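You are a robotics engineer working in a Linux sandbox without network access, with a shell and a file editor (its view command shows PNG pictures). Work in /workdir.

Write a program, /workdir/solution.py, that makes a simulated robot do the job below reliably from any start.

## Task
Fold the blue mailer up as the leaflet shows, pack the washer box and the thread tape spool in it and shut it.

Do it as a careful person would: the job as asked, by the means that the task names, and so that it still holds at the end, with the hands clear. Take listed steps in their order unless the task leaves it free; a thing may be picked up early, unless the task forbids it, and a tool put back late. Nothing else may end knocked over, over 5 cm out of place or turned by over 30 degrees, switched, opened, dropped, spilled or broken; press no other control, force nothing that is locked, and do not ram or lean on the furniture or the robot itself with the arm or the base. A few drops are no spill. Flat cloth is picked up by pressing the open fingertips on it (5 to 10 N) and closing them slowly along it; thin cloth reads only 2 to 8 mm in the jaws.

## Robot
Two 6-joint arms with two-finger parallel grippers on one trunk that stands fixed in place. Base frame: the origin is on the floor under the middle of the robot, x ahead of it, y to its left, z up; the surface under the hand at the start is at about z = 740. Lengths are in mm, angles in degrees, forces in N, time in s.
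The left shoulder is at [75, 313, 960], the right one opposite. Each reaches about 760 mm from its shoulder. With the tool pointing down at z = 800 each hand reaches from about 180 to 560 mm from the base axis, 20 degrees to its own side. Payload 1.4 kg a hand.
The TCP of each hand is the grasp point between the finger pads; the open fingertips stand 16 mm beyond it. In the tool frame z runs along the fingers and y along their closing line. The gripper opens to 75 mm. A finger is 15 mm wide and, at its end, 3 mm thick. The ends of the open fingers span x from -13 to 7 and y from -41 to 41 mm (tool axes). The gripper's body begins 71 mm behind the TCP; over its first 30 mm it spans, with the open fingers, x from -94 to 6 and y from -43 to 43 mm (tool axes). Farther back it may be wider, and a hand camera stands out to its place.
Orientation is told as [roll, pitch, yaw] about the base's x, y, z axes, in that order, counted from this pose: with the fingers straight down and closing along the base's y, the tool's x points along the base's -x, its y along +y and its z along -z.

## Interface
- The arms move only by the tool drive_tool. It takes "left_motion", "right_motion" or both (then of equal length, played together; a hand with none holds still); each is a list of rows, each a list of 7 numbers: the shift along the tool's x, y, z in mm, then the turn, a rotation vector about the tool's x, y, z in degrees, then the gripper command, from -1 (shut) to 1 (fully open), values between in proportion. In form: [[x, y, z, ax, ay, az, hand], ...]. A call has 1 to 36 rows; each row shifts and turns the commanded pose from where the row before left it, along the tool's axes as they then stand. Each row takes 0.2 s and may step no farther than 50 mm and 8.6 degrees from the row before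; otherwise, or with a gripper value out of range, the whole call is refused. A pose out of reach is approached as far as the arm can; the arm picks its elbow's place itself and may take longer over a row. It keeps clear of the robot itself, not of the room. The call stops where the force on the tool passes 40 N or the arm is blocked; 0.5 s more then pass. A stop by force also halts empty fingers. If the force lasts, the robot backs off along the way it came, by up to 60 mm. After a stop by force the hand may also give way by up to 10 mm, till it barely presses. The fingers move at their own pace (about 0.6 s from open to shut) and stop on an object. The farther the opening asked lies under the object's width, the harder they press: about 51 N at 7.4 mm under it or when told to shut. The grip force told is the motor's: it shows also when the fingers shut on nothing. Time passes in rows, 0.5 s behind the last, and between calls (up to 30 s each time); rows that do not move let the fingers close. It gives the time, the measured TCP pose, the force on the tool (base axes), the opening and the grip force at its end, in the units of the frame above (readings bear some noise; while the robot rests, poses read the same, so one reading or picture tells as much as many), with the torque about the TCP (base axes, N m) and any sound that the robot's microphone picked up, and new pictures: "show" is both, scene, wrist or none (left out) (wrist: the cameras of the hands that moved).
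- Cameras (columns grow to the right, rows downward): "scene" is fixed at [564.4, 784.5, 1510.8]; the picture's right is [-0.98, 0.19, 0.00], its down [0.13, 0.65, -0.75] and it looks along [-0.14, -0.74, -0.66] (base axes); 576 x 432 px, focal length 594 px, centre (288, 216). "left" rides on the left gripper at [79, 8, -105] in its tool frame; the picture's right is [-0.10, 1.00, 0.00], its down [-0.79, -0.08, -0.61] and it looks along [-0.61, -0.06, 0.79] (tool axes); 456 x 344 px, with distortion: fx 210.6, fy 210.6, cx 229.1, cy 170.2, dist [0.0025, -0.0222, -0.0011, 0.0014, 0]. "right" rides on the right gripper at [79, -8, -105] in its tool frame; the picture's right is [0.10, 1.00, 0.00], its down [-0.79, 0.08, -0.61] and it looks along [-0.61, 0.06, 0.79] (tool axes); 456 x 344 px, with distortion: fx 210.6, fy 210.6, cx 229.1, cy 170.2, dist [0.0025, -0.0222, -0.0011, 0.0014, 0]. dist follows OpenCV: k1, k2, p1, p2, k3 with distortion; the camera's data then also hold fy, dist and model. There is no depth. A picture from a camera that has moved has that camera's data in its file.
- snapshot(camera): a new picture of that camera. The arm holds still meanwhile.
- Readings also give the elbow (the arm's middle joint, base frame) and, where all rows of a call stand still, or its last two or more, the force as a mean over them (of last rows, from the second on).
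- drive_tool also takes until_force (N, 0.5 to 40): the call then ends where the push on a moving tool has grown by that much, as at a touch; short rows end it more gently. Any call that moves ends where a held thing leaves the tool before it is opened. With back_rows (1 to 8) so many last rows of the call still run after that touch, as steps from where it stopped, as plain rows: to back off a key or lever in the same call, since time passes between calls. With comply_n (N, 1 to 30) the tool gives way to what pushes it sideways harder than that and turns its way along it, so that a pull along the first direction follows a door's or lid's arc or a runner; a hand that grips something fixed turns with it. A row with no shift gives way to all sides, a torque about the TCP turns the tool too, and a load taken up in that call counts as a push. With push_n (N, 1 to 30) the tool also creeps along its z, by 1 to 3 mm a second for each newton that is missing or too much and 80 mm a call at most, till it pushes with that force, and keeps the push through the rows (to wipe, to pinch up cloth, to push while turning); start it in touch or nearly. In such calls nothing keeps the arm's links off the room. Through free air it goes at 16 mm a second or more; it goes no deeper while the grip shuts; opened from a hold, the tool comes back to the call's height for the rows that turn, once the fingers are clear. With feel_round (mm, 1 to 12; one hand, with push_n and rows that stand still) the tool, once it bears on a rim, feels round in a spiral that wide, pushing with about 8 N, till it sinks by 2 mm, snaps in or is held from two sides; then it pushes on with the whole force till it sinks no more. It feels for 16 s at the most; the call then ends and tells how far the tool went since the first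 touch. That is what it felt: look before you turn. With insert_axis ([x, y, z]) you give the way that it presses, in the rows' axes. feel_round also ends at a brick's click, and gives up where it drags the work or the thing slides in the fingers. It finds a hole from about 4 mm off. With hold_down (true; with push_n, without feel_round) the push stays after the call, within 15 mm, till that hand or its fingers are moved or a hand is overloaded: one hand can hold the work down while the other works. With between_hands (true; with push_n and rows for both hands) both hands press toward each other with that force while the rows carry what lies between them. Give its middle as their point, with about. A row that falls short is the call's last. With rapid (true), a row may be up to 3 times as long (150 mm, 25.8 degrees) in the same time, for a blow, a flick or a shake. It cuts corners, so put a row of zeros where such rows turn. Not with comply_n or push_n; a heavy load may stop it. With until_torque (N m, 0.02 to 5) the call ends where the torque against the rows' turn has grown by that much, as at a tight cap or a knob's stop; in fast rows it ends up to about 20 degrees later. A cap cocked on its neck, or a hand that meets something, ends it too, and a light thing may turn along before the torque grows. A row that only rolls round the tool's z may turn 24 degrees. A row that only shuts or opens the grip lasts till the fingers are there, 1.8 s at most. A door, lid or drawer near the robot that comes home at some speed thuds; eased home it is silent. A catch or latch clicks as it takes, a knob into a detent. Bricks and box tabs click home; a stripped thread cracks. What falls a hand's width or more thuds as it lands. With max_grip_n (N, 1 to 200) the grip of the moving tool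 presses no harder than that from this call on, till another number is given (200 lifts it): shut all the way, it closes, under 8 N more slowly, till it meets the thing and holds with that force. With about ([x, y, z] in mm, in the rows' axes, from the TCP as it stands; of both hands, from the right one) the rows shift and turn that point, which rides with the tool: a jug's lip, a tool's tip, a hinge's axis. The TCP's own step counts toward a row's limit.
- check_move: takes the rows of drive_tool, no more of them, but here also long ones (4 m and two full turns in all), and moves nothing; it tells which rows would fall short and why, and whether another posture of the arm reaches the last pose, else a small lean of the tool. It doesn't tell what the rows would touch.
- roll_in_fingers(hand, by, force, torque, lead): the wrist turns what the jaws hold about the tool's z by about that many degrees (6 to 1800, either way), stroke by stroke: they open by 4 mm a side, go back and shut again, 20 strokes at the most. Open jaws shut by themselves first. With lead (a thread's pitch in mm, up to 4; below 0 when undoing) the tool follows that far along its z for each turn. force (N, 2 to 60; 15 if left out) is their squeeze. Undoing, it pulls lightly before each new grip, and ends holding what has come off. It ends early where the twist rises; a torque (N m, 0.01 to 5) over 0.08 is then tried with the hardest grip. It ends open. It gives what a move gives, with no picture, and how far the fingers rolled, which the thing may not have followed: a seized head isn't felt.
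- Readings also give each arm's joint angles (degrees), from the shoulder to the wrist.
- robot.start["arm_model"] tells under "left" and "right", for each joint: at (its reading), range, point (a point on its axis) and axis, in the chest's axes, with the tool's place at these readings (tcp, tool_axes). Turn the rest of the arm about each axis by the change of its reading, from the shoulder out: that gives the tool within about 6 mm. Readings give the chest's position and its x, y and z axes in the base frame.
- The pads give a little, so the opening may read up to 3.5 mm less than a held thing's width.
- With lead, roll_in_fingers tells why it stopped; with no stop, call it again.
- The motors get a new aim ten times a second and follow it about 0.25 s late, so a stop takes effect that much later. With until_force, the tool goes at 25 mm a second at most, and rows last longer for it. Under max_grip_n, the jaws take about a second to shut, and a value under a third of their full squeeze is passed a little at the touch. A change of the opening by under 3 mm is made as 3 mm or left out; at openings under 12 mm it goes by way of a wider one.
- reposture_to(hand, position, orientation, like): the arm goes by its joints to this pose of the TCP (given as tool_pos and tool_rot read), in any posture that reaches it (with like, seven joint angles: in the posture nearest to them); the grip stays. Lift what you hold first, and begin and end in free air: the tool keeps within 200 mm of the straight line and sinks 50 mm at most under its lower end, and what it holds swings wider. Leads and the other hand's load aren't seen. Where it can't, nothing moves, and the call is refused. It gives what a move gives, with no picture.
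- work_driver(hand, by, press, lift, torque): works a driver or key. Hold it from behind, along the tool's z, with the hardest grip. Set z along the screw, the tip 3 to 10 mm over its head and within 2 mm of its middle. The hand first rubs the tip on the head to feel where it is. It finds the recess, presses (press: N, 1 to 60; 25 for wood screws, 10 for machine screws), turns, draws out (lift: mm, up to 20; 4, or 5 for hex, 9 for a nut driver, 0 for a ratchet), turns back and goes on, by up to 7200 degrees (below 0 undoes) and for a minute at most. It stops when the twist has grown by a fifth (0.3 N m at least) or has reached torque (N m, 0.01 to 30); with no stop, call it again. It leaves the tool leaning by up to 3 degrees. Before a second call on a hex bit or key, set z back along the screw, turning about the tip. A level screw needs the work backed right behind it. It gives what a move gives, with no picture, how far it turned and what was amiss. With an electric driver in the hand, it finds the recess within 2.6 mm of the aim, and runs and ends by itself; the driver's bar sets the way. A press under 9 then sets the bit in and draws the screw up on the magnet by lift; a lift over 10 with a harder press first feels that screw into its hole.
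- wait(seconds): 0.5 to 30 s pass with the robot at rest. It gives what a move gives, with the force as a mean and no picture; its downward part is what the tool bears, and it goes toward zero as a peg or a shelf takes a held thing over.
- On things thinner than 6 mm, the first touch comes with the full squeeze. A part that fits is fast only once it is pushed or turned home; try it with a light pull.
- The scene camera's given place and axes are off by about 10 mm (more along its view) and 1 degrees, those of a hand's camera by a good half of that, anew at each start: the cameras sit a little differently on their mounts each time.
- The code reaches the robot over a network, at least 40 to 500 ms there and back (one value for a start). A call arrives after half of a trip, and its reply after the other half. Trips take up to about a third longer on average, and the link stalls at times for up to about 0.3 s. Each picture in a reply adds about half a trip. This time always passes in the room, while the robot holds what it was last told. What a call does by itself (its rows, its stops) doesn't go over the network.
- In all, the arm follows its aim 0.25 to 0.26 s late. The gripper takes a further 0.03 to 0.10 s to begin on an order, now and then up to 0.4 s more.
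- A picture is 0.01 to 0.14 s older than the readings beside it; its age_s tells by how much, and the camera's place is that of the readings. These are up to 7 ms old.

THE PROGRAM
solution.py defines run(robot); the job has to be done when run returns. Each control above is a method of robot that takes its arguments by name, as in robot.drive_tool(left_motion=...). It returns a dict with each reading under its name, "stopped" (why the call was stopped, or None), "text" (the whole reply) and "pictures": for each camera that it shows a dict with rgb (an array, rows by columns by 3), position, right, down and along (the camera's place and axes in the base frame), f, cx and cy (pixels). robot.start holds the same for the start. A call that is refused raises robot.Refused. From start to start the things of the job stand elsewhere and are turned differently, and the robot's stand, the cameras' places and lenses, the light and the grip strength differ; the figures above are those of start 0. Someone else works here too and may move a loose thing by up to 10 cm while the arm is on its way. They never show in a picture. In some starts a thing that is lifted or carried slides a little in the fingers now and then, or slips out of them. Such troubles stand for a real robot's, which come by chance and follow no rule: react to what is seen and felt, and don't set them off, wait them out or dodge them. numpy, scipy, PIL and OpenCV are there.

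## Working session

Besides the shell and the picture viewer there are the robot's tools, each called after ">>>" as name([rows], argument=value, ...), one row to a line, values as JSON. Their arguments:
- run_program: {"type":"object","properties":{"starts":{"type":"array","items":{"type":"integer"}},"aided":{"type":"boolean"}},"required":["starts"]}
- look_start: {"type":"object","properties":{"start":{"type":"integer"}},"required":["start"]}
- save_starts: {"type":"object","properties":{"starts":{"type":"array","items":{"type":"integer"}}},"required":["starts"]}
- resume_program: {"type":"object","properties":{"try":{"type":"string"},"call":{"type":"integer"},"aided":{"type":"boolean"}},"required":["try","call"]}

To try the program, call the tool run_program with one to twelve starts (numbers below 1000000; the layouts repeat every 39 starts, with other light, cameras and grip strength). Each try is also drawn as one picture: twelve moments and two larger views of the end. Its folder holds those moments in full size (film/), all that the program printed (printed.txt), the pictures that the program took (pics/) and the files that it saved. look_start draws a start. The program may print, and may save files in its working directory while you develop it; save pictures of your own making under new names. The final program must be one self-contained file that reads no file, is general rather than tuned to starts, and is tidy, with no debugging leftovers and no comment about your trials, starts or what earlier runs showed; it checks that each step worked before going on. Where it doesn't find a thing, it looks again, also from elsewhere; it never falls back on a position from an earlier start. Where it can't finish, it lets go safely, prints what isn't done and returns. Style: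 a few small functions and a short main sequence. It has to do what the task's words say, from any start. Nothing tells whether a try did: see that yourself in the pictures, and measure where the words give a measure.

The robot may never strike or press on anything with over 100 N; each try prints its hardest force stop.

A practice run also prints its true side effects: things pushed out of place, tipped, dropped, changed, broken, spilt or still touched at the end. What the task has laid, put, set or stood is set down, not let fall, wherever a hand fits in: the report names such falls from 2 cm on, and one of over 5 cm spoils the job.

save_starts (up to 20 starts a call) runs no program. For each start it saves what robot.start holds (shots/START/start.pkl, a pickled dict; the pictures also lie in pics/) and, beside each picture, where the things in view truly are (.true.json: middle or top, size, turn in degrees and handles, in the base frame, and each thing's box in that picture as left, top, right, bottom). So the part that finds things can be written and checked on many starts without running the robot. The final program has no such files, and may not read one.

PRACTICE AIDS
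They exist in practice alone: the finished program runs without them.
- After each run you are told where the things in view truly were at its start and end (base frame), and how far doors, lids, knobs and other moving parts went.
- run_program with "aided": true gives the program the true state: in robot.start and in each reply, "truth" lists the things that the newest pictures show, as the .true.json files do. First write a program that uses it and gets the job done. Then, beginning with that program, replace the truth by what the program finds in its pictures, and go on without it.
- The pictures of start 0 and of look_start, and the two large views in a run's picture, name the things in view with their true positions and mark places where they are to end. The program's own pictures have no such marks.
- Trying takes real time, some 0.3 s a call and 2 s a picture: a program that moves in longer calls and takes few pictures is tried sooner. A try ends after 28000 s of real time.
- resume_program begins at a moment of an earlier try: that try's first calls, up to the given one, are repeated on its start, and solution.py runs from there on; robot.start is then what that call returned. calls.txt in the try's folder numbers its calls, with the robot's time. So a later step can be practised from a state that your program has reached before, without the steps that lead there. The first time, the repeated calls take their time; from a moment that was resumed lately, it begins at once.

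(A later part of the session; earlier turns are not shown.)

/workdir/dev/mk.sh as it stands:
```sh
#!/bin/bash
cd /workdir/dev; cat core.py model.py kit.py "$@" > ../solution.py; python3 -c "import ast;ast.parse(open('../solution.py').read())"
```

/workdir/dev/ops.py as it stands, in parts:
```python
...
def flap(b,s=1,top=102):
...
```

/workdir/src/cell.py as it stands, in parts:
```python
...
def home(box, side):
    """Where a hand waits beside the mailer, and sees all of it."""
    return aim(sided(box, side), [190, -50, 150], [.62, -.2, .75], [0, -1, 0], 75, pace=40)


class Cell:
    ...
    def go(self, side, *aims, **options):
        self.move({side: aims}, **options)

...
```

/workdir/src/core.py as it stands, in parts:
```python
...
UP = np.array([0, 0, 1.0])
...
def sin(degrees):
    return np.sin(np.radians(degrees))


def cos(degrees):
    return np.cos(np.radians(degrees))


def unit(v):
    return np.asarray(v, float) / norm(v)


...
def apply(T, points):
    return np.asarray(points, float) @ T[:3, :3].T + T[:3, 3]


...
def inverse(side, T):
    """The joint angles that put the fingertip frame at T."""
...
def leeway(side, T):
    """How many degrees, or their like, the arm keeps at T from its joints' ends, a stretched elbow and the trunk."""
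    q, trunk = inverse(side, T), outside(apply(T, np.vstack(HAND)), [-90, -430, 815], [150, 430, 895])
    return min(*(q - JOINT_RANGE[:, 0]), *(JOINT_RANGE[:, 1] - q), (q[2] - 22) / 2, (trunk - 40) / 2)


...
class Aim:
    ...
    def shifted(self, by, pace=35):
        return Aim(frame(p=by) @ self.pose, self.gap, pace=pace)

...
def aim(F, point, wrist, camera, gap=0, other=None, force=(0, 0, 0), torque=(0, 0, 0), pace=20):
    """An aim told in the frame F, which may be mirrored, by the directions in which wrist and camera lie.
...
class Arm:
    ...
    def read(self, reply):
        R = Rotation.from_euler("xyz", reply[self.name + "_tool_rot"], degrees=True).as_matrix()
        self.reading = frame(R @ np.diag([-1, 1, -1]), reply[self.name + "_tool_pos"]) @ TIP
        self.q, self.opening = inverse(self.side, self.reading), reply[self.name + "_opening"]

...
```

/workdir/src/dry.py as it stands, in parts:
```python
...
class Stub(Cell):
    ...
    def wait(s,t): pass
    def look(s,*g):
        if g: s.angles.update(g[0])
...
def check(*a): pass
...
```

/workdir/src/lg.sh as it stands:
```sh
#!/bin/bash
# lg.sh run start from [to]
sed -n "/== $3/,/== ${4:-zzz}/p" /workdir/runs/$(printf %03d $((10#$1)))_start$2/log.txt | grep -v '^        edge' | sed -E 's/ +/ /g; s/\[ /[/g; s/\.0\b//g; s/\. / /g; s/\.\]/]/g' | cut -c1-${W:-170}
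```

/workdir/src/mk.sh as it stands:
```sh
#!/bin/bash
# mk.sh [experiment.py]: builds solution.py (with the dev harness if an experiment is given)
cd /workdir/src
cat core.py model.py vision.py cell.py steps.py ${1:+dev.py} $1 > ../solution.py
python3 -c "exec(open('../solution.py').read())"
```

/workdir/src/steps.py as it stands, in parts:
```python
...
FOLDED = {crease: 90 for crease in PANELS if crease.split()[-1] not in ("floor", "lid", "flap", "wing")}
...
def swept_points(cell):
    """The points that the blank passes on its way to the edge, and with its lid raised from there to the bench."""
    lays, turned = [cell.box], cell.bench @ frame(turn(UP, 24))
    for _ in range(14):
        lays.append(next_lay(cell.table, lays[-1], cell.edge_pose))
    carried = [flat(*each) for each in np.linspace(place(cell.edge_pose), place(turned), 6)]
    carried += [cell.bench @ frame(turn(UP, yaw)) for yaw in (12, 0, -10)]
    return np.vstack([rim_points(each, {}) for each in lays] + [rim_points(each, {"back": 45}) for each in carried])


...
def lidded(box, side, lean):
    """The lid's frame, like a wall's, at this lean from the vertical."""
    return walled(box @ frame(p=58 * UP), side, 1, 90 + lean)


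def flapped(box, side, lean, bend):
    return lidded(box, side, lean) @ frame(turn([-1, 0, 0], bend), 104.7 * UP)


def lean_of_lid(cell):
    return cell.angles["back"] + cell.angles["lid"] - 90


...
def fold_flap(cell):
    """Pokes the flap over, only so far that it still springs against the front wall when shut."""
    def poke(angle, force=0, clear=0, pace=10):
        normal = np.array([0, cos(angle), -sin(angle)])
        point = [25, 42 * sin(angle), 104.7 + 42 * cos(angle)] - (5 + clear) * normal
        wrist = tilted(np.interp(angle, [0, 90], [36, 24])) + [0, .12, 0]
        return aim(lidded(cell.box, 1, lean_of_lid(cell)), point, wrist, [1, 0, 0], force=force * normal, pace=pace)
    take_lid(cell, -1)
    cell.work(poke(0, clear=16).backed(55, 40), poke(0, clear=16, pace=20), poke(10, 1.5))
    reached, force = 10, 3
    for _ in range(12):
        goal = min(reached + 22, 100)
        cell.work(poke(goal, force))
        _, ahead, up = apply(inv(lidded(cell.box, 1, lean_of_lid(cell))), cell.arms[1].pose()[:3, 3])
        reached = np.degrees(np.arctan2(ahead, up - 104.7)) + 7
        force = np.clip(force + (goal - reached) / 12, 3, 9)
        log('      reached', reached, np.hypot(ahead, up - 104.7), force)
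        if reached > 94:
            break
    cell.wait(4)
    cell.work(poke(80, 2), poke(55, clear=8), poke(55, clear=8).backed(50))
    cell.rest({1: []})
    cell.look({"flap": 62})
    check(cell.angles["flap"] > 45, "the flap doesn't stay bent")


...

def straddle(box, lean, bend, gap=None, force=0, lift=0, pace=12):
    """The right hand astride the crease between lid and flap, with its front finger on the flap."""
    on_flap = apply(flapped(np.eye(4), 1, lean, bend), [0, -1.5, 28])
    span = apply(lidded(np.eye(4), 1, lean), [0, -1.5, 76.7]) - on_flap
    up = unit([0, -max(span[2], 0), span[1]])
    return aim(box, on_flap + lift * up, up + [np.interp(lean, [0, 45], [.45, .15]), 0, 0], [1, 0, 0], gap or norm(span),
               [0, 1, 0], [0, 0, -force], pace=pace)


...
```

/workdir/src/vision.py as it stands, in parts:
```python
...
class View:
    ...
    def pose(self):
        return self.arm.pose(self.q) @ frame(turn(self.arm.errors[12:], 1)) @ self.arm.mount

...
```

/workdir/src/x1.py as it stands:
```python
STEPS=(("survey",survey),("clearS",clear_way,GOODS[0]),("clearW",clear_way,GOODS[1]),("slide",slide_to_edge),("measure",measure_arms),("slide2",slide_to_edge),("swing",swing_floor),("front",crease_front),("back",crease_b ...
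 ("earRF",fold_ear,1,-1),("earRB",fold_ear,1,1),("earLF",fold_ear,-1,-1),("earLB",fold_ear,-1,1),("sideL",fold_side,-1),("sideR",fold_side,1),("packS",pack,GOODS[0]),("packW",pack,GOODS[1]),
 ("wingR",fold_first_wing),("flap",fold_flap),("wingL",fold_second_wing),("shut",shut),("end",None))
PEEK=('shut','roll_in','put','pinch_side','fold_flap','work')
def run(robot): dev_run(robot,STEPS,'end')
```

View /workdir/start0/pics/000_scene.png

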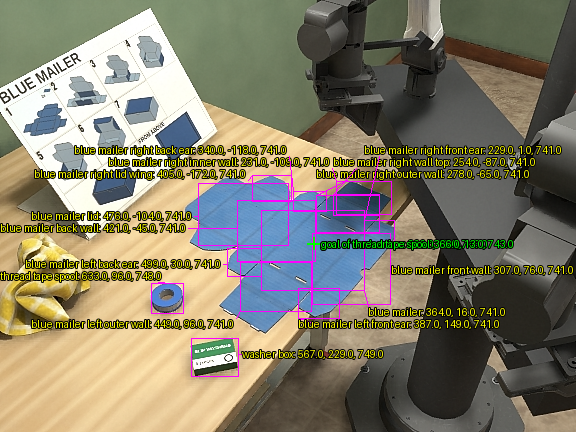

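```bash
cd /workdir; ls runs/050_start0/st_* runs/049_start22/st_* runs/050_start18/st_* runs/049_start0/st_*; src/lg.sh 50 0 wingR; src/lg.sh 50 18 packS
```

```text
runs/049_start0/st_007_clearS.pkl
runs/049_start0/st_019_clearW.pkl
runs/049_start0/st_030_slide.pkl
runs/049_start0/st_036_measure.pkl
runs/049_start0/st_051_slide2.pkl
runs/049_start0/st_051_swing.pkl
runs/049_start0/st_059_front.pkl
runs/049_start0/st_064_back.pkl
runs/049_start0/st_070_earRF.pkl
runs/049_start0/st_077_earRB.pkl
runs/049_start0/st_081_earLF.pkl
runs/049_start0/st_090_earLB.pkl
runs/049_start0/st_094_sideL.pkl
runs/049_start0/st_118_sideR.pkl
runs/049_start0/st_144_packS.pkl
runs/049_start0/st_158_packW.pkl
runs/049_start0/st_172_wingR.pkl
runs/049_start0/st_183_flap.pkl
runs/049_start22/st_007_clearS.pkl
runs/049_start22/st_019_clearW.pkl
runs/049_start22/st_030_slide.pkl
runs/049_start22/st_042_measure.pkl
runs/049_start22/st_057_slide2.pkl
runs/049_start22/st_057_swing.pkl
runs/049_start22/st_065_front.pkl
runs/049_start22/st_070_back.pkl
runs/049_start22/st_076_earRF.pkl
runs/049_start22/st_083_earRB.pkl
runs/049_start22/st_087_earLF.pkl
runs/049_start22/st_096_earLB.pkl
runs/049_start22/st_100_sideL.pkl
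runs/049_start22/st_125_sideR.pkl
runs/049_start22/st_153_packS.pkl
runs/049_start22/st_167_packW.pkl
runs/049_start22/st_181_wingR.pkl
runs/049_start22/st_192_flap.pkl
runs/050_start0/st_007_clearS.pkl
runs/050_start18/st_007_clearS.pkl
runs/050_start18/st_007_clearW.pkl
runs/050_start18/st_017_slide.pkl
runs/050_start18/st_023_measure.pkl
runs/050_start18/st_038_slide2.pkl
runs/050_start18/st_038_swing.pkl
runs/050_start18/st_046_front.pkl
runs/050_start18/st_050_back.pkl
runs/050_start18/st_056_earRF.pkl
runs/050_start18/st_063_earRB.pkl
runs/050_start18/st_067_earLF.pkl
runs/050_start18/st_076_earLB.pkl
runs/050_start18/st_080_sideL.pkl
runs/050_start18/st_111_sideR.pkl
runs/050_start18/st_145_packS.pkl
runs/050_start18/st_157_packW.pkl
== packS (call 145)
 #148 pick:1185 t402 l p[-127 202 82] e[-1.8 1 1.7] o75
 #150 pick:1187 t407 l p[-107 267 25] e[-1.4 -2.5 -6.8] o50.7
 #151 put:1199 t412 l p[29 13 65] e[-1.9 -2.9 -2.8] o50.7
 true [390, -19, 741] -92 t0 front=89 back=89 Ro=90 Rt=91 Ri=88 Rfe=90 Rbe=90 Lo=90 Lt=89 Li=90 Lfe=90? Lbe=90?
 #153 put:1201 t414 l p[29 13 8] e[-2 -3.1 -1.2] o50.7
 true [390, -20, 741] -92 t0 front=89 back=89 Ro=90 Rt=91 Ri=88 Rfe=90 Rbe=90 Lo=90 Lt=89? Li=90 Lfe=90 Lbe=90
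 #155 put:1204 t417 l p[29 -12 100] e[-2.2 2 -2.6] o58.7
 true [388, -24, 741] -90 t0 front=89 back=89 Ro=90 Rt=91 Ri=88 Rfe=90 Rbe=90 Lo=90? Lt=89 Li=90 Lfe=90? Lbe=90?
 #157 pack:1249 t421 l p[-189 -45 151] e[-0 3.6 0.8] o74.9
 LOOK 159 pack:1250 cpu 1.7 est [397 -22.7 -89.7] front=89 back=87 Ro=92 Rt=90 Ri=88 Rfe=94 Rbe=92 Lo=91 Lt=92 Li=87 Lfe=91 Lbe=90
 true [388, -24, 741] -90 t0 front=89? back=89? Ro=90 Rt=91 Ri=88 Rfe=90 Rbe=90 Lo=90 Lt=89 Li=90 Lfe=90 Lbe=90
== packW (call 157)
 #160 pick:1185 t425 l p[-250 150 88] e[-0.5 -3.6 -2.2] o74.9
 #162 pick:1187 t432 l p[-236 205 27] e[4.4 -2.6 -4.6] o0
FAILED packW the washer box wasn't caught
 true [388, -24, 741] -90 t0 front=89 back=89? Ro=90 Rt=91 Ri=88 Rfe=90 Rbe=90 Lo=90 Lt=89? Li=90? Lfe=90? Lbe=90
end 432.3 cpu 31
```

```bash
cd /workdir/src; ./mk.sh x1.py
```

```text
(no output)
```

>>> resume_program(try="049_start0", call=183, aided=true)

```text
start 0: the program ran to its end; ended at 566 s after 81 calls; force stops 0; side effects: washer box was let fall 3 cm into its place; picture: runs/052_start0/film.png
truly, at the start (base frame, mm): blue mailer middle [364.0, 16.0, 741.0], turned -137.0 degrees; washer box middle [567.0, 229.0, 749.0], turned -178.0 degrees; blue mailer inside top [366.0, 13.0, 743.0], turned -137.0 degrees; thread tape spool middle [633.0, 96.0, 748.0], turned 35.0 degrees; blue mailer right outer wall middle [278.0, -65.0, 741.0], turned to -0.0 degrees (shut 90.0, open 0.0); blue mailer right wall top middle [254.0, -87.0, 741.0], turned to 0.0 degrees (shut 90.0, open 0.0); blue mailer right front ear middle [229.0, 1.0, 741.0], turned to -0.0 degrees (shut 90.0, open 0.0); blue mailer right inner wall middle [231.0, -109.0, 741.0], turned to 0.0 degrees (shut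 90.0, open 0.0); blue mailer right back ear middle [340.0, -118.0, 741.0], turned to 0.0 degrees (shut 90.0, open 0.0); blue mailer front wall middle [307.0, 76.0, 741.0], turned to -0.0 degrees (shut 90.0, open 0.0); blue mailer back wall middle [421.0, -45.0, 741.0], turned to -0.0 degrees (shut 90.0, open 0.0); blue mailer right lid wing middle [405.0, -172.0, 741.0], turned to 0.0 degrees (shut 90.0, open 0.0); blue mailer lid middle [476.0, -104.0, 741.0], turned to -0.0 degrees (shut 90.0, open 0.0); blue mailer left front ear middle [387.0, 149.0, 741.0], turned to -0.0 degrees (shut 90.0, open 0.0); blue mailer left outer wall middle [449.0, 96.0, 741.0], turned to -0.0 degrees (shut 90.0, open 0.0); blue mailer left back ear middle [499.0, 30.0, 741.0], turned to 0.0 degrees (shut 90.0, open 0.0)
truly, at the end (base frame, mm): blue mailer middle [425.0, -16.0, 741.0], turned -92.0 degrees; washer box middle [455.0, 11.0, 752.0], turned 89.0 degrees; blue mailer inside top [429.0, -16.0, 743.0], turned -92.0 degrees; thread tape spool middle [430.0, -55.0, 751.0], turned -24.0 degrees; blue mailer right lid wing middle [420.0, -91.0, 814.0], turned to 95.7 degrees (shut 90.0, open 0.0); blue mailer right wall top middle [422.0, -101.0, 799.0], turned to 91.8 degrees (shut 90.0, open 0.0); blue mailer left lid wing middle [424.0, 60.0, 814.0], turned to 93.5 degrees (shut 90.0, open 0.0); blue mailer left wall top middle [427.0, 69.0, 800.0], turned to 88.9 degrees (shut 90.0, open 0.0); blue mailer right outer wall middle [422.0, -105.0, 771.0], turned to 89.5 degrees (shut 90.0, open 0.0); blue mailer right inner wall middle [422.0, -97.0, 771.0], turned to 87.5 degrees (shut 90.0, open 0.0); blue mailer left outer wall middle [427.0, 72.0, 771.0], turned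 to 89.5 degrees (shut 90.0, open 0.0); blue mailer tuck flap middle [370.0, -14.0, 850.0], turned to 62.0 degrees (shut 90.0, open 0.0); blue mailer left inner wall middle [427.0, 65.0, 771.0], turned to 90.4 degrees (shut 90.0, open 0.0); blue mailer lid middle [435.0, -16.0, 830.0], turned to 52.8 degrees (shut 90.0, open 0.0); blue mailer front wall middle [371.0, -14.0, 770.0], turned to 90.8 degrees (shut 90.0, open 0.0); blue mailer back wall middle [478.0, -18.0, 771.0], turned to 91.1 degrees (shut 90.0, open 0.0)
truly, parts that move: blue mailer right outer wall turns from 90 (shut) to 0 (open) degrees: -0 at the start, -0 to 90.4 on the way, 89.5 at the end; blue mailer right wall top turns from 90 (shut) to 0 (open) degrees: 0 at the start, -0.2 to 98.3 on the way, 91.8 at the end; blue mailer right front ear turns from 90 (shut) to 0 (open) degrees: -0 at the start, -4.6 to 160.1 on the way, 89.5 at the end; blue mailer right inner wall turns from 90 (shut) to 0 (open) degrees: 0 at the start, 0 to 110.3 on the way, 87.5 at the end; blue mailer right back ear turns from 90 (shut) to 0 (open) degrees: 0 at the start, -4.5 to 152 on the way, 89.5 at the end; blue mailer front wall turns from 90 (shut) to 0 (open) degrees: -0 at the start, -0 to 138 on the way, 90.8 at the end; blue mailer back wall turns from 90 (shut) to 0 (open) degrees: -0 at the start, -0.1 to 137.4 on the way, 91.1 at the end; blue mailer right lid wing turns from 90 (shut) to 0 (open) degrees: 0 at the start, 0 to 163 on the way, 95.7 at the end
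FAILED shut the lid doesn't stay shut
```

```bash
cd /workdir; W=210 src/lg.sh 52 0 flap | sed -E 's/Ro=[0-9?]* Rt=[0-9?]* Ri=[0-9?]* Rfe=[0-9?]* Rbe=[0-9?]*//; s/Lo=[0-9?]* Lt=[0-9?]* Li=[0-9?]* Lfe=[0-9?]* Lbe=[0-9?]*//'
```

```text
== flap (call 183)
 #184 work:734 t471 r p[27 52 202] e[1.2 1.8 -4.2] o0 | l p[-60 49 86] e[-1.7 -3.9 -1.9] o2.2
 true [404, 12, 742] -104 t0 front=90 back=90 flap=8  Rw=96 
 #187 work:734 t473 r p[28 39 198] e[2.5 4.9 -4.4] o0 | l p[-59 49 85] e[-2 -2.9 -2.2] o2.2
 true [405, 12, 741] -104 t0 front=90 back=90 flap=18  Rw=96 
 reached 30.736669385715928 36.97042441087497 3.105277551190339
 #190 work:734 t474 r p[29 37 196] e[3.3 13 2.4] o0 | l p[-59 49 86] e[-2.2 -2.8 -2 ] o2.5
 true [405, 12, 741] -104 t0 front=90 back=90 flap=21  Rw=96 
 reached 35.86806659750029 36.34437335648737 4.510994450208309
 #193 work:734 t475 r p[29 36 195] e[3.6 14.3 4.3] o0 | l p[-59 49 85] e[-2.1 -3.3 -2.1] o2.5
 true [405, 12, 741] -104 t0 front=90 back=90 flap=22  Rw=96 
 reached 37.099635630074616 35.66540565991862 6.241697030827115
 #196 work:734 t476 r p[30 34 193] e[4.1 13.7 3 ] o0 | l p[-59 49 85] e[-2.8 -3 -2.1] o2.5
 true [405, 12, 741] -104 t0 front=90 back=90 flap=24  Rw=96 
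 reached 42.09117922470769 35.28327135906665 7.659068397941026
 #199 work:734 t477 r p[30 33 188] e[4.5 13.5 1 ] o0 | l p[-59 49 85] e[-3 -3.5 -2 ] o2.5
 true [405, 12, 741] -104 t0 front=90 back=90 flap=31  Rw=96 
 reached 48.8008362896011 31.990772672906175 8.933263642533241
 #202 work:734 t478 r p[29 30 182] e[4.3 13.4 -0.8] o0 | l p[-60 49 86] e[-2.9 -3.8 -2 ] o2.5
 true [405, 12, 741] -104 t0 front=90 back=90 flap=50  Rw=96 
 reached 60.769855742679994 30.118445455902126 9
 #205 work:734 t479 r p[28 27 169] e[4.2 12.1 -5.4] o0 | l p[-60 49 86] e[-1.2 -4.9 -2 ] o2.5
 true [405, 12, 741] -104 t0 front=90 back=90 flap=90  Rw=96 
 reached 86.94562007915337 27.669552910285443 8.652019638627218
 #208 work:734 t480 r p[26 30 163] e[1.9 17.2 0.9] o0 | l p[-60 49 86] e[-0.2 -5.6 -1.8] o2.2
 true [404, 12, 742] -104 t0 front=90 back=90 flap=107  Rw=96 
 reached 100.55109732007894 23.93184980436557 8.606094861953974
 #212 work:734 t487 r p[46 21 240] e[-2.7 1.9 -2.2] o0 | l p[-60 49 85] e[-0.6 -4.1 -2.1] o2.2
 true [405, 11, 742] -104 t0 front=90 back=90 flap=62  Rw=96 
 #215 fold_flap:1337 t490 r p[215 -8 150] e[-0.3 -2.4 -0.3] o75
 true [405, 11, 742] -104 t0 front=90 back=90 flap=62  Rw=96 
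 LOOK 217 fold_flap:1338 cpu 0.8 est [406.2 19.2 -103.7] front=89 back=90 flap=59  Rw=103 
 true [405, 11, 742] -104 t0 front=90 back=90 flap=62  Rw=96 
== wingL (call 215)
 #218 let_go:974 t498 l p[-152 -94 151] e[0.4 0.6 0.5] o73.2
 LOOK 220 fold_second_wing:1345 cpu 1.3 est [404.8 17.7 -104.4] front=89 back=91 flap=63  Rw=98 
 true [407, 13, 741] -105 t0 front=90? back=90? flap=62?  Rw=96 
 #221 take_flap:1285 t506 r p[44 36 173] e[-0.2 1.5 -0.9] o2
 LOOK 222 take_flap:1288 cpu 0.6 est [404.3 15.3 -104.2] front=89 back=91 flap=64  Rw=97  Lw=-3
 true [408, 14, 742] -105 t0 front=90? back=90 flap=63  Rw=96 
 #223 work:734 t511 l p[-110 35 107] e[-2.7 2.3 -0.7] o0 | r p[41 35 174] e[0.1 2.7 -0.5] o2
 true [408, 14, 741] -105 t0 front=90? back=90 flap=63  Rw=96  Lw=32
 #226 work:734 t513 l p[-91 45 108] e[1.3 0.1 0.2] o46 | r p[42 36 174] e[-1.9 1.5 -0.2] o2
 true [407, 14, 742] -105 t0 front=90? back=90 flap=64  Rw=96  Lw=83
 #229 work:734 t515 l p[-57 40 99] e[-2.5 -1.3 0.9] o29 | r p[42 35 174] e[-1.6 1.9 -0.6] o2
 true [407, 14, 742] -105 t0 front=90 back=90 flap=64  Rw=96  Lw=134
 #232 work:734 t516 l p[-57 46 98] e[-5.9 0.1 2.2] o14 | r p[41 35 173] e[-0.1 3.5 -0.7] o2
 true [408, 13, 742] -105 t1 front=90 back=90 flap=64  Rw=96  Lw=159
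 #236 work:734 t525 l p[-138 31 125] e[-1.7 0.7 -1 ] o46 | r p[41 35 173] e[0.2 3.7 -0.8] o2
 true [408, 13, 742] -105 t1 front=90? back=90? flap=64  Rw=96  Lw=94
 #239 fold_wing:1306 t528 l p[-156 -98 150] e[1 0 -0.1] o73
 LOOK 240 fold_wing:1307 cpu 0.7 est [408 15.9 -103.6] front=90 back=90 flap=64  Rw=97  Lw=93
 true [408, 13, 742] -105 t1 front=90? back=90 flap=64  Rw=96  Lw=94
 #241 let_go:974 t535 r p[215 -5 150] e[1.4 2.7 -0.3] o75
 LOOK 243 fold_second_wing:1349 cpu 1.2 est [406.1 19.1 -104.2] front=89 back=91 flap=64  Rw=97  Lw=94
 true [408, 13, 741] -105 t0 front=90? back=90? flap=64?  Rw=96  Lw=94
== shut (call 241)
 #244 shut:1367 t541 r p[0 18 157] e[0.4 -1 -0.1] o50
 true [408, 13, 741] -105 t0 front=90 back=91 lid=17 flap=89  Rw=96  Lw=94
 #246 shut:1370 t542 r p[0 -18 125] e[0.1 -2.4 0.3] o53
 true [408, 13, 741] -105 t0 front=90 back=91 lid=34 flap=89  Rw=96  Lw=94
 #248 shut:1371 t544 r p[1 -33 102] e[1.2 -10.2 -4.9] o39.2
 true [406, 14, 741] -105 t0 front=90 back=91 lid=57 flap=86  Rw=96  Lw=94
 #250 shut:1372 t545 r p[5 -31 92] e[4.6 -10.2 -10.1] o32.8
 true [416, 8, 741] -104 t0 front=90 back=91? lid=66 flap=79  Rw=96  Lw=94
 #252 shut:1373 t546 r p[5 -36 80] e[4.6 -9.9 -11.9] o32.8
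 true [416, 8, 741] -104 t0 front=90 back=91? lid=74 flap=76  Rw=96  Lw=94
 #254 shut:1374 t547 r p[4 -40 70] e[4 -8.9 -10 ] o35.8
 true [416, 8, 741] -104 t0 front=90 back=91? lid=78 flap=74  Rw=96  Lw=94
 #256 shut:1375 t549 r p[2 -48 53] e[2.1 0.9 5.2] o52.5
 true [416, 9, 741] -104 t0 front=91 back=91? lid=86 flap=52  Rw=96  Lw=94
 #259 shut:1377 t564 r p[215 -6 149] e[-1.1 -3.1 -0.6] o73.2
 true [425, -16, 741] -92 t0 front=91? back=91? lid=86? flap=62  Rw=96  Lw=94
 LOOK 262 shut:1379 cpu 1.2 est [423 -9.7 -90.8] front=90 back=94 lid=48 flap=82  Rw=98  Lw=93
 true [425, -16, 741] -92 t0 front=91? back=91? lid=86? flap=62  Rw=96  Lw=94
FAILED shut the lid doesn't stay shut
 true [425, -16, 741] -92 t0 front=91? back=91? lid=86? flap=62  Rw=96  Lw=94
end 564 cpu 7
```

View /workdir/runs/052_start0/film.png

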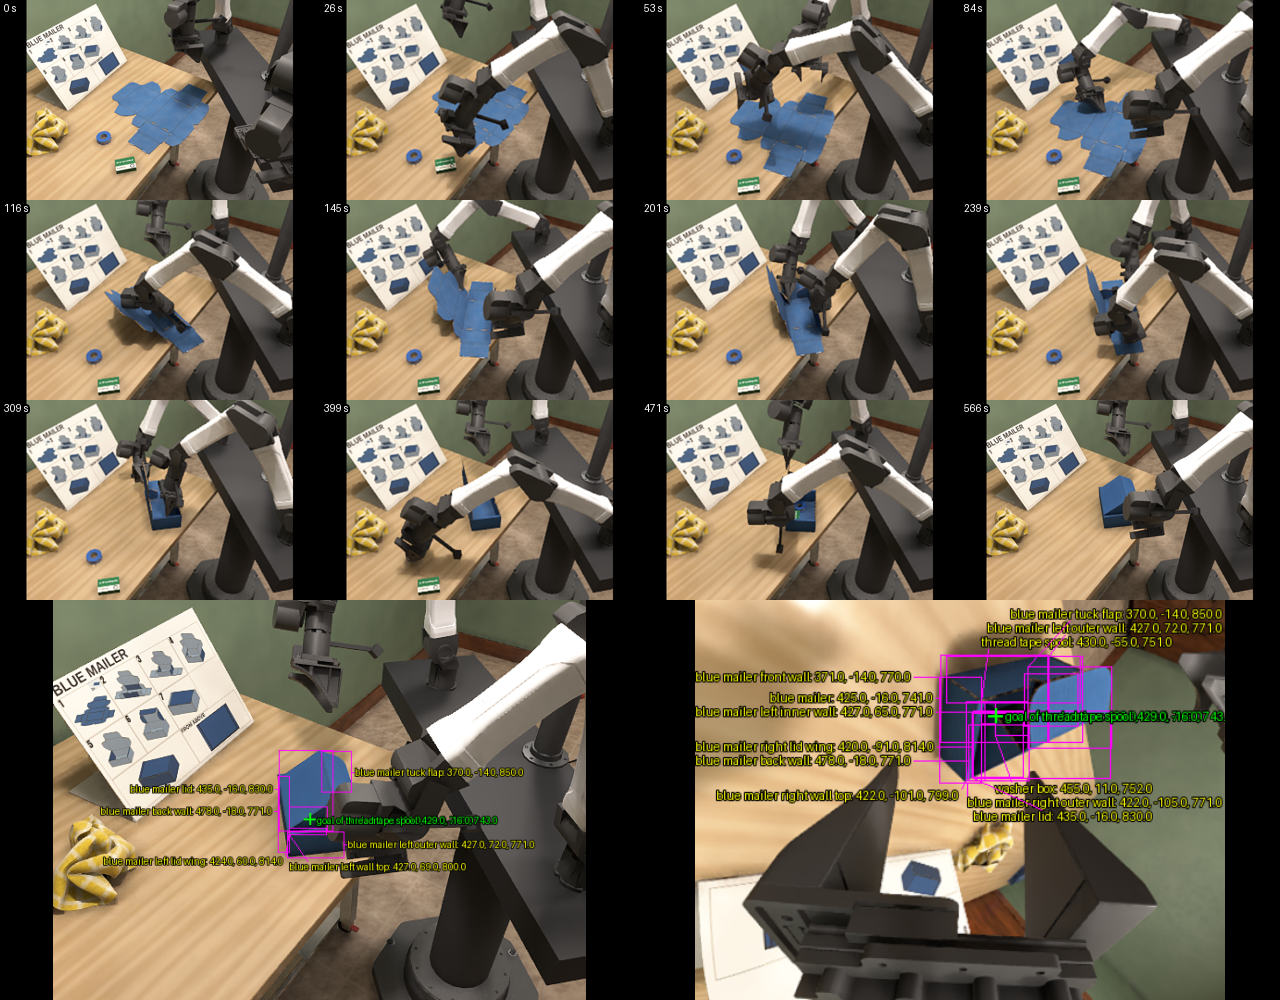

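```bash
cd /workdir/src
python3 - <<'E'
s=open('steps.py').read()
a=s.index('def straddle(')
s=s[:a]+'''def straddle(box, lean, bend, force, gap=None, lift=0, pace=12):
    """The right hand astride the crease between lid and flap, with its front finger on the flap."""
    on_flap = apply(flapped(np.eye(4), 1, lean, bend), [0, -1.5, 34])
    span = apply(lidded(np.eye(4), 1, lean), [0, -1.5, 50]) - on_flap
    up = unit([0, -max(span[2], 0), span[1]])
    return aim(box, on_flap + lift * up, up + [np.interp(lean, [0, 45], [.45, .15]), 0, 0], [1, 0, 0],
               gap or norm(span), [0, 1, 0], [0, force / 5, -force], [-15 * force * (not gap), 0, 0], pace)


def shut(cell):
    """Brings the lid down, wedges the flap in behind the front wall and presses the lid home."""
    def on_lid(lean, force=0, lift=0):
        point = apply(lidded(np.eye(4), 1, lean), [0, -1.5 - lift, 52])
        return aim(box, point, [.15, -.05, 1], [1, 0, 0], 75, [0, -1, 0], [0, 0, -force], [-37 * force, 0, 0], 12)
    box, rest = cell.box, cell.angles["flap"]
    cell.go(1, straddle(box, 0, rest, 0, 52, 25).shifted(box[:3, :3] @ [60, -30, 10], 40),
            straddle(box, 0, rest, 0, 52, 18, 25), straddle(box, 0, rest, .5, 52), straddle(box, 8, 76, 1.6, 52),
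            straddle(box, 18, 84, 2.2, 52))
    cell.go(1, straddle(box, 32, 90, 2.5, 52))
    cell.go(1, straddle(box, 39, 104, 4, 52))
    cell.go(1, straddle(box, 45, 118, 5.5))
    cell.go(1, straddle(box, 53, 120, 6))
    cell.go(1, straddle(box, 61, 120, 6.5))
    cell.go(1, straddle(box, 69, 116, 6.5))
    cell.go(1, on_lid(72, 5.5))
    cell.go(1, on_lid(82, 7), on_lid(90, 9), on_lid(91, 12))
    cell.wait(9)
    cell.rest({1: [on_lid(90, 3), on_lid(90, lift=10), on_lid(90, lift=60)]})
    cell.angles["flap"] = 88
    cell.look({"lid": 90})
    check(lean_of_lid(cell) > 84, "the lid doesn't stay shut")
'''
s=s.replace('''        point = [25, 42 * sin(angle), 104.7 + 42 * cos(angle)] - (5 + clear) * normal
''','''        point = [25, 44 * sin(angle), 104.7 + 44 * cos(angle)] - (5 + clear) * normal
''').replace('''wrist, [1, 0, 0], force=force * normal, pace=pace)
    take_lid''','''wrist, [1, 0, 0],
                   force=force * np.array([0, cos(angle - 18), -sin(angle - 18)]), pace=pace)
    take_lid''').replace("goal = min(reached + 22, 100)","goal = min(reached + 15, 104)").replace("force = np.clip(force + (goal - reached) / 12, 3, 9)","force = np.clip(force + (goal - reached) / 8, 3, 10)").replace("if reached > 94:","if reached > 100:").replace("for _ in range(12):\n        goal","for _ in range(14):\n        goal")
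open('steps.py','w').write(s)
E
cat > t9.py <<'E'
exec(open('dry.py').read())
for y in (0,-76):
    A={**FOLDED,'flap':62,'right wing':95,'left wing':95}; c=Stub(y,A); shut(c)
    for w,h,a in c.out: print(apply(inv(c.bench),a.pose[:3,3]).round(),'%.0f'%a.gap,inverse(h,a.pose).round(),'%.0f'%leeway(h,a.pose))
E
python3 t9.py; cat > ../src/lt.sh <<'E'
#!/bin/bash
# like lg.sh, for the lid steps: hides the side creases
W=230 /workdir/src/lg.sh "$@" | sed -E 's/ [RL](o|t|i|fe|be)=[-0-9?]*//g; s/([0-9]\.[0-9])[0-9]+/\1/g'
E
chmod +x lt.sh; ./mk.sh x1.py
```

```text
[ 60.  21. 216.] 52 [ 30.  29.  70.  69.  69. -58.] 19
[  0.  51. 199.] 52 [ 34.  45.  48.  73.  70. -53.] 13
[  0.  51. 181.] 52 [ 34.  44.  54.  68.  70. -53.] 16
[  0.  32. 168.] 52 [ 36.  41.  62.  64.  73. -52.] 20
[  0.  14. 153.] 52 [ 39.  39.  67.  62.  76. -50.] 23
[  0.  -5. 132.] 52 [ 42.  40.  71.  60.  80. -47.] 25
[  0.  -8. 115.] 52 [ 43.  42.  72.  59.  82. -47.] 25
[  0.  -6. 101.] 51 [ 43.  44.  70.  60.  84. -46.] 24
[  0. -10.  90.] 50 [ 44.  43.  76.  54.  85. -45.] 27
[  0. -14.  81.] 50 [ 47.  37.  88.  41.  92. -44.] 33
[ -0. -17.  71.] 53 [ 50.  34.  98.  30.  98. -43.] 38
[  0. -33.  75.] 75 [ 47.  40.  85.  48.  86. -43.] 31
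[  0. -35.  66.] 75 [ 47.  40.  86.  46.  86. -43.] 32
[  0. -36.  59.] 75 [ 47.  40.  87.  44.  86. -43.] 33
[  0. -36.  58.] 75 [ 47.  41.  87.  44.  86. -43.] 33
[  0. -36.  59.] 75 [ 47.  40.  87.  44.  86. -43.] 33
[  0. -36.  69.] 75 [ 47.  40.  86.  46.  86. -43.] 32
[  0. -36. 119.] 75 [ 47.  36.  80.  56.  86. -43.] 29
[190. -50. 150.] 75 [ -2.   8. 123.  36.  51.   7.] 27
[ 60.  21. 216.] 52 [ 20.  18.  85.  65.  69. -60.] 23
[ -0.  51. 199.] 52 [ 25.  31.  70.  65.  70. -55.] 23
[ -0.  51. 181.] 52 [ 25.  31.  74.  61.  70. -55.] 26
[  0.  32. 168.] 52 [ 28.  29.  80.  58.  73. -53.] 29
[ -0.  14. 153.] 52 [ 30.  28.  85.  56.  76. -50.] 31
[ -0.  -5. 132.] 52 [ 34.  29.  89.  54.  80. -48.] 33
[ -0.  -8. 115.] 52 [ 35.  31.  89.  53.  82. -47.] 34
[ -0.  -6. 101.] 51 [ 36.  34.  88.  52.  84. -46.] 33
[ -0. -10.  90.] 50 [ 37.  32.  93.  47.  85. -46.] 35
[ -0. -14.  81.] 50 [ 40.  28. 103.  36.  92. -44.] 41
[ -0. -17.  71.] 53 [ 43.  26. 111.  25.  98. -42.] 45
[ -0. -33.  75.] 75 [ 39.  30. 100.  41.  86. -43.] 39
[  0. -35.  66.] 75 [ 40.  31. 102.  39.  86. -43.] 40
[ -0. -36.  59.] 75 [ 40.  31. 102.  38.  86. -43.] 40
[ -0. -36.  58.] 75 [ 40.  31. 103.  38.  86. -43.] 40
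[ -0. -36.  59.] 75 [ 40.  31. 102.  38.  86. -43.] 40
[ -0. -36.  69.] 75 [ 40.  30. 102.  40.  86. -43.] 40
[ -0. -36. 119.] 75 [ 40.  26.  96.  50.  86. -43.] 37
[190. -50. 150.] 75 [-17.   3. 128.  41.  50.  -2.] 15
```

>>> resume_program(try="049_start0", call=183, aided=true)

```text
start 0: the program ran to its end; ended at 567 s after 82 calls; force stops 0; side effects: washer box was let fall 3 cm into its place; picture: runs/053_start0/film.png
truly, at the start (base frame, mm): blue mailer middle [364.0, 16.0, 741.0], turned -137.0 degrees; washer box middle [567.0, 229.0, 749.0], turned -178.0 degrees; blue mailer inside top [366.0, 13.0, 743.0], turned -137.0 degrees; thread tape spool middle [633.0, 96.0, 748.0], turned 35.0 degrees; blue mailer right outer wall middle [278.0, -65.0, 741.0], turned to -0.0 degrees (shut 90.0, open 0.0); blue mailer right wall top middle [254.0, -87.0, 741.0], turned to 0.0 degrees (shut 90.0, open 0.0); blue mailer right front ear middle [229.0, 1.0, 741.0], turned to -0.0 degrees (shut 90.0, open 0.0); blue mailer right inner wall middle [231.0, -109.0, 741.0], turned to 0.0 degrees (shut 90.0, open 0.0); blue mailer right back ear middle [340.0, -118.0, 741.0], turned to 0.0 degrees (shut 90.0, open 0.0); blue mailer front wall middle [307.0, 76.0, 741.0], turned to -0.0 degrees (shut 90.0, open 0.0); blue mailer back wall middle [421.0, -45.0, 741.0], turned to -0.0 degrees (shut 90.0, open 0.0); blue mailer right lid wing middle [405.0, -172.0, 741.0], turned to 0.0 degrees (shut 90.0, open 0.0); blue mailer lid middle [476.0, -104.0, 741.0], turned to -0.0 degrees (shut 90.0, open 0.0); blue mailer left front ear middle [387.0, 149.0, 741.0], turned to -0.0 degrees (shut 90.0, open 0.0); blue mailer left outer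 wall middle [449.0, 96.0, 741.0], turned to -0.0 degrees (shut 90.0, open 0.0); blue mailer left back ear middle [499.0, 30.0, 741.0], turned to 0.0 degrees (shut 90.0, open 0.0)
truly, at the end (base frame, mm): blue mailer middle [380.0, 12.0, 741.0], turned -98.0 degrees; washer box middle [412.0, 35.0, 752.0], turned 83.0 degrees; blue mailer inside top [384.0, 11.0, 743.0], turned -98.0 degrees; thread tape spool middle [387.0, -30.0, 751.0], turned -28.0 degrees; blue mailer left lid wing middle [418.0, 83.0, 851.0], turned to 92.4 degrees (shut 90.0, open 0.0); blue mailer left wall top middle [392.0, 96.0, 800.0], turned to 88.6 degrees (shut 90.0, open 0.0); blue mailer right lid wing middle [397.0, -67.0, 851.0], turned to 95.8 degrees (shut 90.0, open 0.0); blue mailer right wall top middle [368.0, -73.0, 799.0], turned to 91.6 degrees (shut 90.0, open 0.0); blue mailer left outer wall middle [392.0, 99.0, 771.0], turned to 89.5 degrees (shut 90.0, open 0.0); blue mailer left inner wall middle [391.0, 92.0, 771.0], turned to 90.7 degrees (shut 90.0, open 0.0); blue mailer right outer wall middle [368.0, -76.0, 771.0], turned to 89.5 degrees (shut 90.0, open 0.0); blue mailer right inner wall middle [369.0, -69.0, 771.0], turned to 87.7 degrees (shut 90.0, open 0.0); blue mailer tuck flap middle [401.0, 9.0, 913.0], turned to 63.3 degrees (shut 90.0, open 0.0); blue mailer lid middle [429.0, 5.0, 852.0], turned to 4.5 degrees (shut 90.0, open 0.0); blue mailer front wall middle [326.0, 19.0, 770.0], turned to 89.6 degrees (shut 90.0, open 0.0); blue mailer back wall middle [433.0, 4.0, 771.0], turned to 90.3 degrees (shut 90.0, open 0.0)
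truly, parts that move: blue mailer right outer wall turns from 90 (shut) to 0 (open) degrees: -0 at the start, -0 to 89.5 on the way, 89.5 at the end; blue mailer right wall top turns from 90 (shut) to 0 (open) degrees: 0 at the start, 0 to 91.9 on the way, 91.6 at the end; blue mailer right front ear turns from 90 (shut) to 0 (open) degrees: -0 at the start, -0 to 89.5 on the way, 89.5 at the end; blue mailer right inner wall turns from 90 (shut) to 0 (open) degrees: 0 at the start, 0 to 87.7 on the way, 87.7 at the end; blue mailer right back ear turns from 90 (shut) to 0 (open) degrees: 0 at the start, 0 to 0 on the way, 0 at the end; blue mailer front wall turns from 90 (shut) to 0 (open) degrees: -0 at the start, -0 to 89.6 on the way, 89.6 at the end; blue mailer back wall turns from 90 (shut) to 0 (open) degrees: -0 at the start, -0 to 91.3 on the way, 90.3 at the end; blue mailer right lid wing turns from 90 (shut) to 0 (open) degrees: 0 at the start, 0 to 96 on the way, 95.8 at the end
FAILED shut the lid doesn't stay shut
```

```bash
cd /workdir; src/lt.sh 53 0 flap wingL;  src/lt.sh 53 0 shut
```

```text
== flap (call 183)
 #184 work:734 t471 r p[26 51 204] e[0.2 1.6 -4.8] o0 | l p[-60 49 86] e[-1.8 -3.5 -2 ] o2.2
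 true [405, 11, 741] -104 t0 front=90 back=90 flap=8 Rw=96
 #187 work:734 t472 r p[27 42 201] e[1.6 1.8 -5 ] o0 | l p[-60 49 85] e[-2.7 -3.3 -2 ] o2.5
 true [404, 12, 741] -104 t0 front=90 back=90? flap=15 Rw=96
 reached 25.5 39.0 3
 #190 work:734 t474 r p[28 37 200] e[2.9 8 -1.2] o0 | l p[-60 49 86] e[-2.5 -3.1 -1.9] o2.5
 true [404, 12, 741] -105 t0 front=90 back=90 flap=20 Rw=96
 reached 32.6 39.3 3.9
 #193 work:734 t475 r p[28 35 199] e[2.7 9.9 1 ] o0 | l p[-60 49 86] e[-2.7 -3.2 -1.7] o2.5
 true [404, 12, 741] -105 t0 front=90 back=90 flap=21 Rw=96
 reached 36.4 39.4 5.3
 #196 work:734 t476 r p[29 31 196] e[4 8.5 0.9] o0 | l p[-60 49 86] e[-2.9 -3 -1.8] o2.5
 true [404, 12, 741] -105 t0 front=90 back=90 flap=25 Rw=96
 reached 42.3 39.5 6.5
 #199 work:734 t477 r p[29 23 191] e[4 2.9 -1.5] o0 | l p[-60 49 86] e[-3.1 -3 -1.8] o2.5
 true [404, 12, 742] -105 t0 front=90 back=90 flap=44 Rw=96
 reached 57.0 41.1 6.5
 #202 work:734 t478 r p[29 10 174] e[4.5 -4.1 -8.3] o0 | l p[-60 49 85] e[-2.9 -3.3 -2.1] o2.5
 true [404, 12, 742] -104 t0 front=90 back=90 flap=86 Rw=96
 reached 84.1 44.9 5.0
 #205 work:734 t479 r p[30 6 153] e[6.8 -6.4 -9.2] o0 | l p[-60 50 85] e[-1.2 -4.9 -2.3] o2.2
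 true [403, 11, 742] -104 t0 front=90? back=90 flap=112 Rw=96
 reached 110.2 49.1 3.6
 #209 work:734 t486 r p[45 21 243] e[-3.6 2.2 -0.9] o0 | l p[-59 50 85] e[-0.5 -4.4 -2 ] o2.2
 true [403, 11, 742] -104 t0 front=90 back=90 flap=64 Rw=96
 #212 fold_flap:1338 t489 r p[216 -6 148] e[0.1 -1.4 -2.1] o75
 true [403, 11, 742] -104 t0 front=90 back=90 flap=64 Rw=96
 LOOK 214 fold_flap:1339 cpu 0.7 est [404.9 19.2 -103.5] front=89 back=90 flap=61 Rw=102
 true [403, 11, 742] -104 t0 front=90 back=90 flap=64 Rw=96
== wingL (call 212)
== shut (call 238)
 #241 shut:1368 t540 r p[1 18 156] e[0.5 3.9 2.3] o52
 true [408, 12, 741] -106 t0 front=90 back=91 lid=14 flap=94 Rw=96 Lw=92
 #243 shut:1371 t541 r p[-0 1 137] e[-0.5 6.4 5.1] o52
 true [408, 12, 741] -106 t0 front=90 back=91 lid=16 flap=105 Rw=96 Lw=92
 #245 shut:1372 t542 r p[-1 3 122] e[-1.4 10.4 7.1] o52.5
 true [408, 12, 741] -106 t0 front=90 back=91 lid=18 flap=116 Rw=96 Lw=92
 #247 shut:1373 t544 r p[-3 10 105] e[-3.1 15.4 3.1] o51.5
 true [400, 16, 741] -107 t0 front=90 back=91 lid=6 flap=113 Rw=96 Lw=92
 #249 shut:1374 t546 r p[-3 7 87] e[-2.6 16.8 -2.9] o48.5
 true [393, 18, 741] -107 t0 front=90 back=91 lid=4 flap=111 Rw=96 Lw=92
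 #251 shut:1375 t547 r p[-3 3 83] e[-3 16.5 2.5] o48.5
 true [392, 18, 741] -107 t0 front=90 back=91 lid=12 flap=111 Rw=96 Lw=92
 #253 shut:1376 t548 r p[-3 -3 78] e[-3.1 14.4 7.2] o52
 true [391, 18, 741] -107 t0 front=90 back=91 lid=20 flap=89 Rw=96 Lw=92
 #255 shut:1377 t549 r p[-3 -14 84] e[-3.1 18.6 8.6] o75
 true [388, 19, 741] -106 t0 front=90 back=91 lid=8 flap=88 Rw=96 Lw=92
 #257 shut:1378 t550 r p[-4 -15 81] e[-4 20.3 22.9] o75
 true [388, 19, 741] -106 t0 front=90 back=91 lid=9 flap=88 Rw=96 Lw=92
 #260 shut:1380 t566 r p[215 -1 150] e[-0.6 -1.6 -0.1] o74.5
 true [380, 12, 741] -98 t0 front=90 back=90? lid=4 flap=63 Rw=96 Lw=92
 LOOK 263 shut:1382 cpu 1.1 est [384.3 16.4 -101.9] front=89 back=91 flap=85 Rw=98 Lw=91
 true [380, 12, 741] -98 t0 front=90 back=90? lid=4 flap=63 Rw=96 Lw=92
FAILED shut the lid doesn't stay shut
 true [380, 12, 741] -98 t0 front=90 back=90? lid=4 flap=63 Rw=96 Lw=92
end 565.5 cpu 7
```

```bash
cd /workdir/src; python3 - <<'E'
s=open('steps.py').read()
a=s.index('def straddle(')
s=s[:a]+'''def straddle(box, lean, bend, force, loose=0, pace=12):
    """The right hand astride the crease between lid and flap, with a finger on each."""
    front = apply(flapped(np.eye(4), 1, lean, bend), [0, -1.5, 33])
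    span = apply(lidded(np.eye(4), 1, lean), [0, -1.5, max(50, (front[2] - 60) / cos(lean))]) - front
    ahead, lever, aside = (np.interp(lean, [20, 45, 60], each) for each in ([0, .28, .28], [0, 8, 22], [.35, .15, .15]))
    return aim(box, front, unit([0, -span[2], span[1]]) + [aside, 0, 0], [1, 0, 0], norm(span) + loose, [0, 1, 0],
               [0, ahead * force, -force], [-lever * force, 0, 0], pace)


def shut(cell):
    """Brings the lid down, wedges the flap in behind the front wall and presses the lid home."""
    def on_lid(lean, force=0, lift=0):
        point = apply(lidded(np.eye(4), 1, lean), [0, -1.5 - lift, 52])
        return aim(box, point, [.15, -.05, 1], [1, 0, 0], 75, [0, -1, 0], [0, 0, -force], [-37 * force, 0, 0], 12)
    box, over = cell.box, straddle(cell.box, 0, cell.angles["flap"], 0, 14)
    cell.go(1, over.shifted(box[:3, :3] @ [60, -30, 40], 40), over.shifted(20 * UP, 25), over, straddle(box, 6, 85, 2.2, 14),
            straddle(box, 11, 100, 3.6, 10))
    cell.go(1, straddle(box, 14, 100, 4), straddle(box, 24, 100, 4.4))
    cell.go(1, straddle(box, 36, 105, 4.7))
    cell.go(1, straddle(box, 45, 118, 5.4))
    cell.go(1, straddle(box, 53, 120, 6))
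    cell.go(1, straddle(box, 61, 120, 6.5))
    cell.go(1, straddle(box, 69, 116, 6.5))
    cell.go(1, on_lid(72, 5.5))
    cell.go(1, on_lid(82, 7), on_lid(90, 9), on_lid(91, 12))
    cell.wait(9)
    cell.rest({1: [on_lid(90, 3), on_lid(90, lift=10), on_lid(90, lift=60)]})
    cell.angles["flap"] = 88
    cell.look({"lid": 90})
    check(lean_of_lid(cell) > 84, "the lid doesn't stay shut")
'''
s=s.replace('''        point = [25, 44 * sin(angle), 104.7 + 44 * cos(angle)] - (5 + clear) * normal
''','''        out = np.interp(angle, [50, 100], [44, 37])
        point = [25, out * sin(angle), 104.7 + out * cos(angle)] - (5 + clear) * normal
''')
open('steps.py','w').write(s)
E
python3 t9.py | head -14; ./mk.sh x1.py
```

```text
[ 60.  17. 221.] 44 [ 32.  32.  63.  75.  73. -57.] 13
[ -0.  47. 201.] 44 [ 36.  52.  35.  83.  74. -53.] 5
[ -0.  47. 181.] 44 [ 36.  49.  44.  76.  74. -53.] 11
[  0.  34. 164.] 48 [ 37.  44.  57.  68.  74. -52.] 17
[  0.  25. 152.] 45 [ 38.  41.  64.  63.  75. -51.] 21
[  0.  15. 149.] 35 [ 38.  39.  68.  60.  75. -50.] 23
[ -0.   2. 138.] 37 [ 40.  37.  74.  57.  77. -49.] 26
[  0.  -9. 120.] 41 [ 43.  39.  74.  57.  81. -47.] 26
[  0.  -9. 103.] 44 [ 44.  43.  72.  58.  84. -46.] 25
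[ -0. -10.  90.] 50 [ 44.  43.  74.  56.  85. -46.] 26
[  0. -14.  81.] 50 [ 47.  38.  87.  43.  91. -44.] 32
[ -0. -17.  71.] 52 [ 50.  35.  97.  32.  97. -43.] 37
[  0. -33.  75.] 75 [ 47.  40.  85.  48.  86. -43.] 31
[  0. -35.  66.] 75 [ 47.  40.  86.  46.  86. -43.] 32
```

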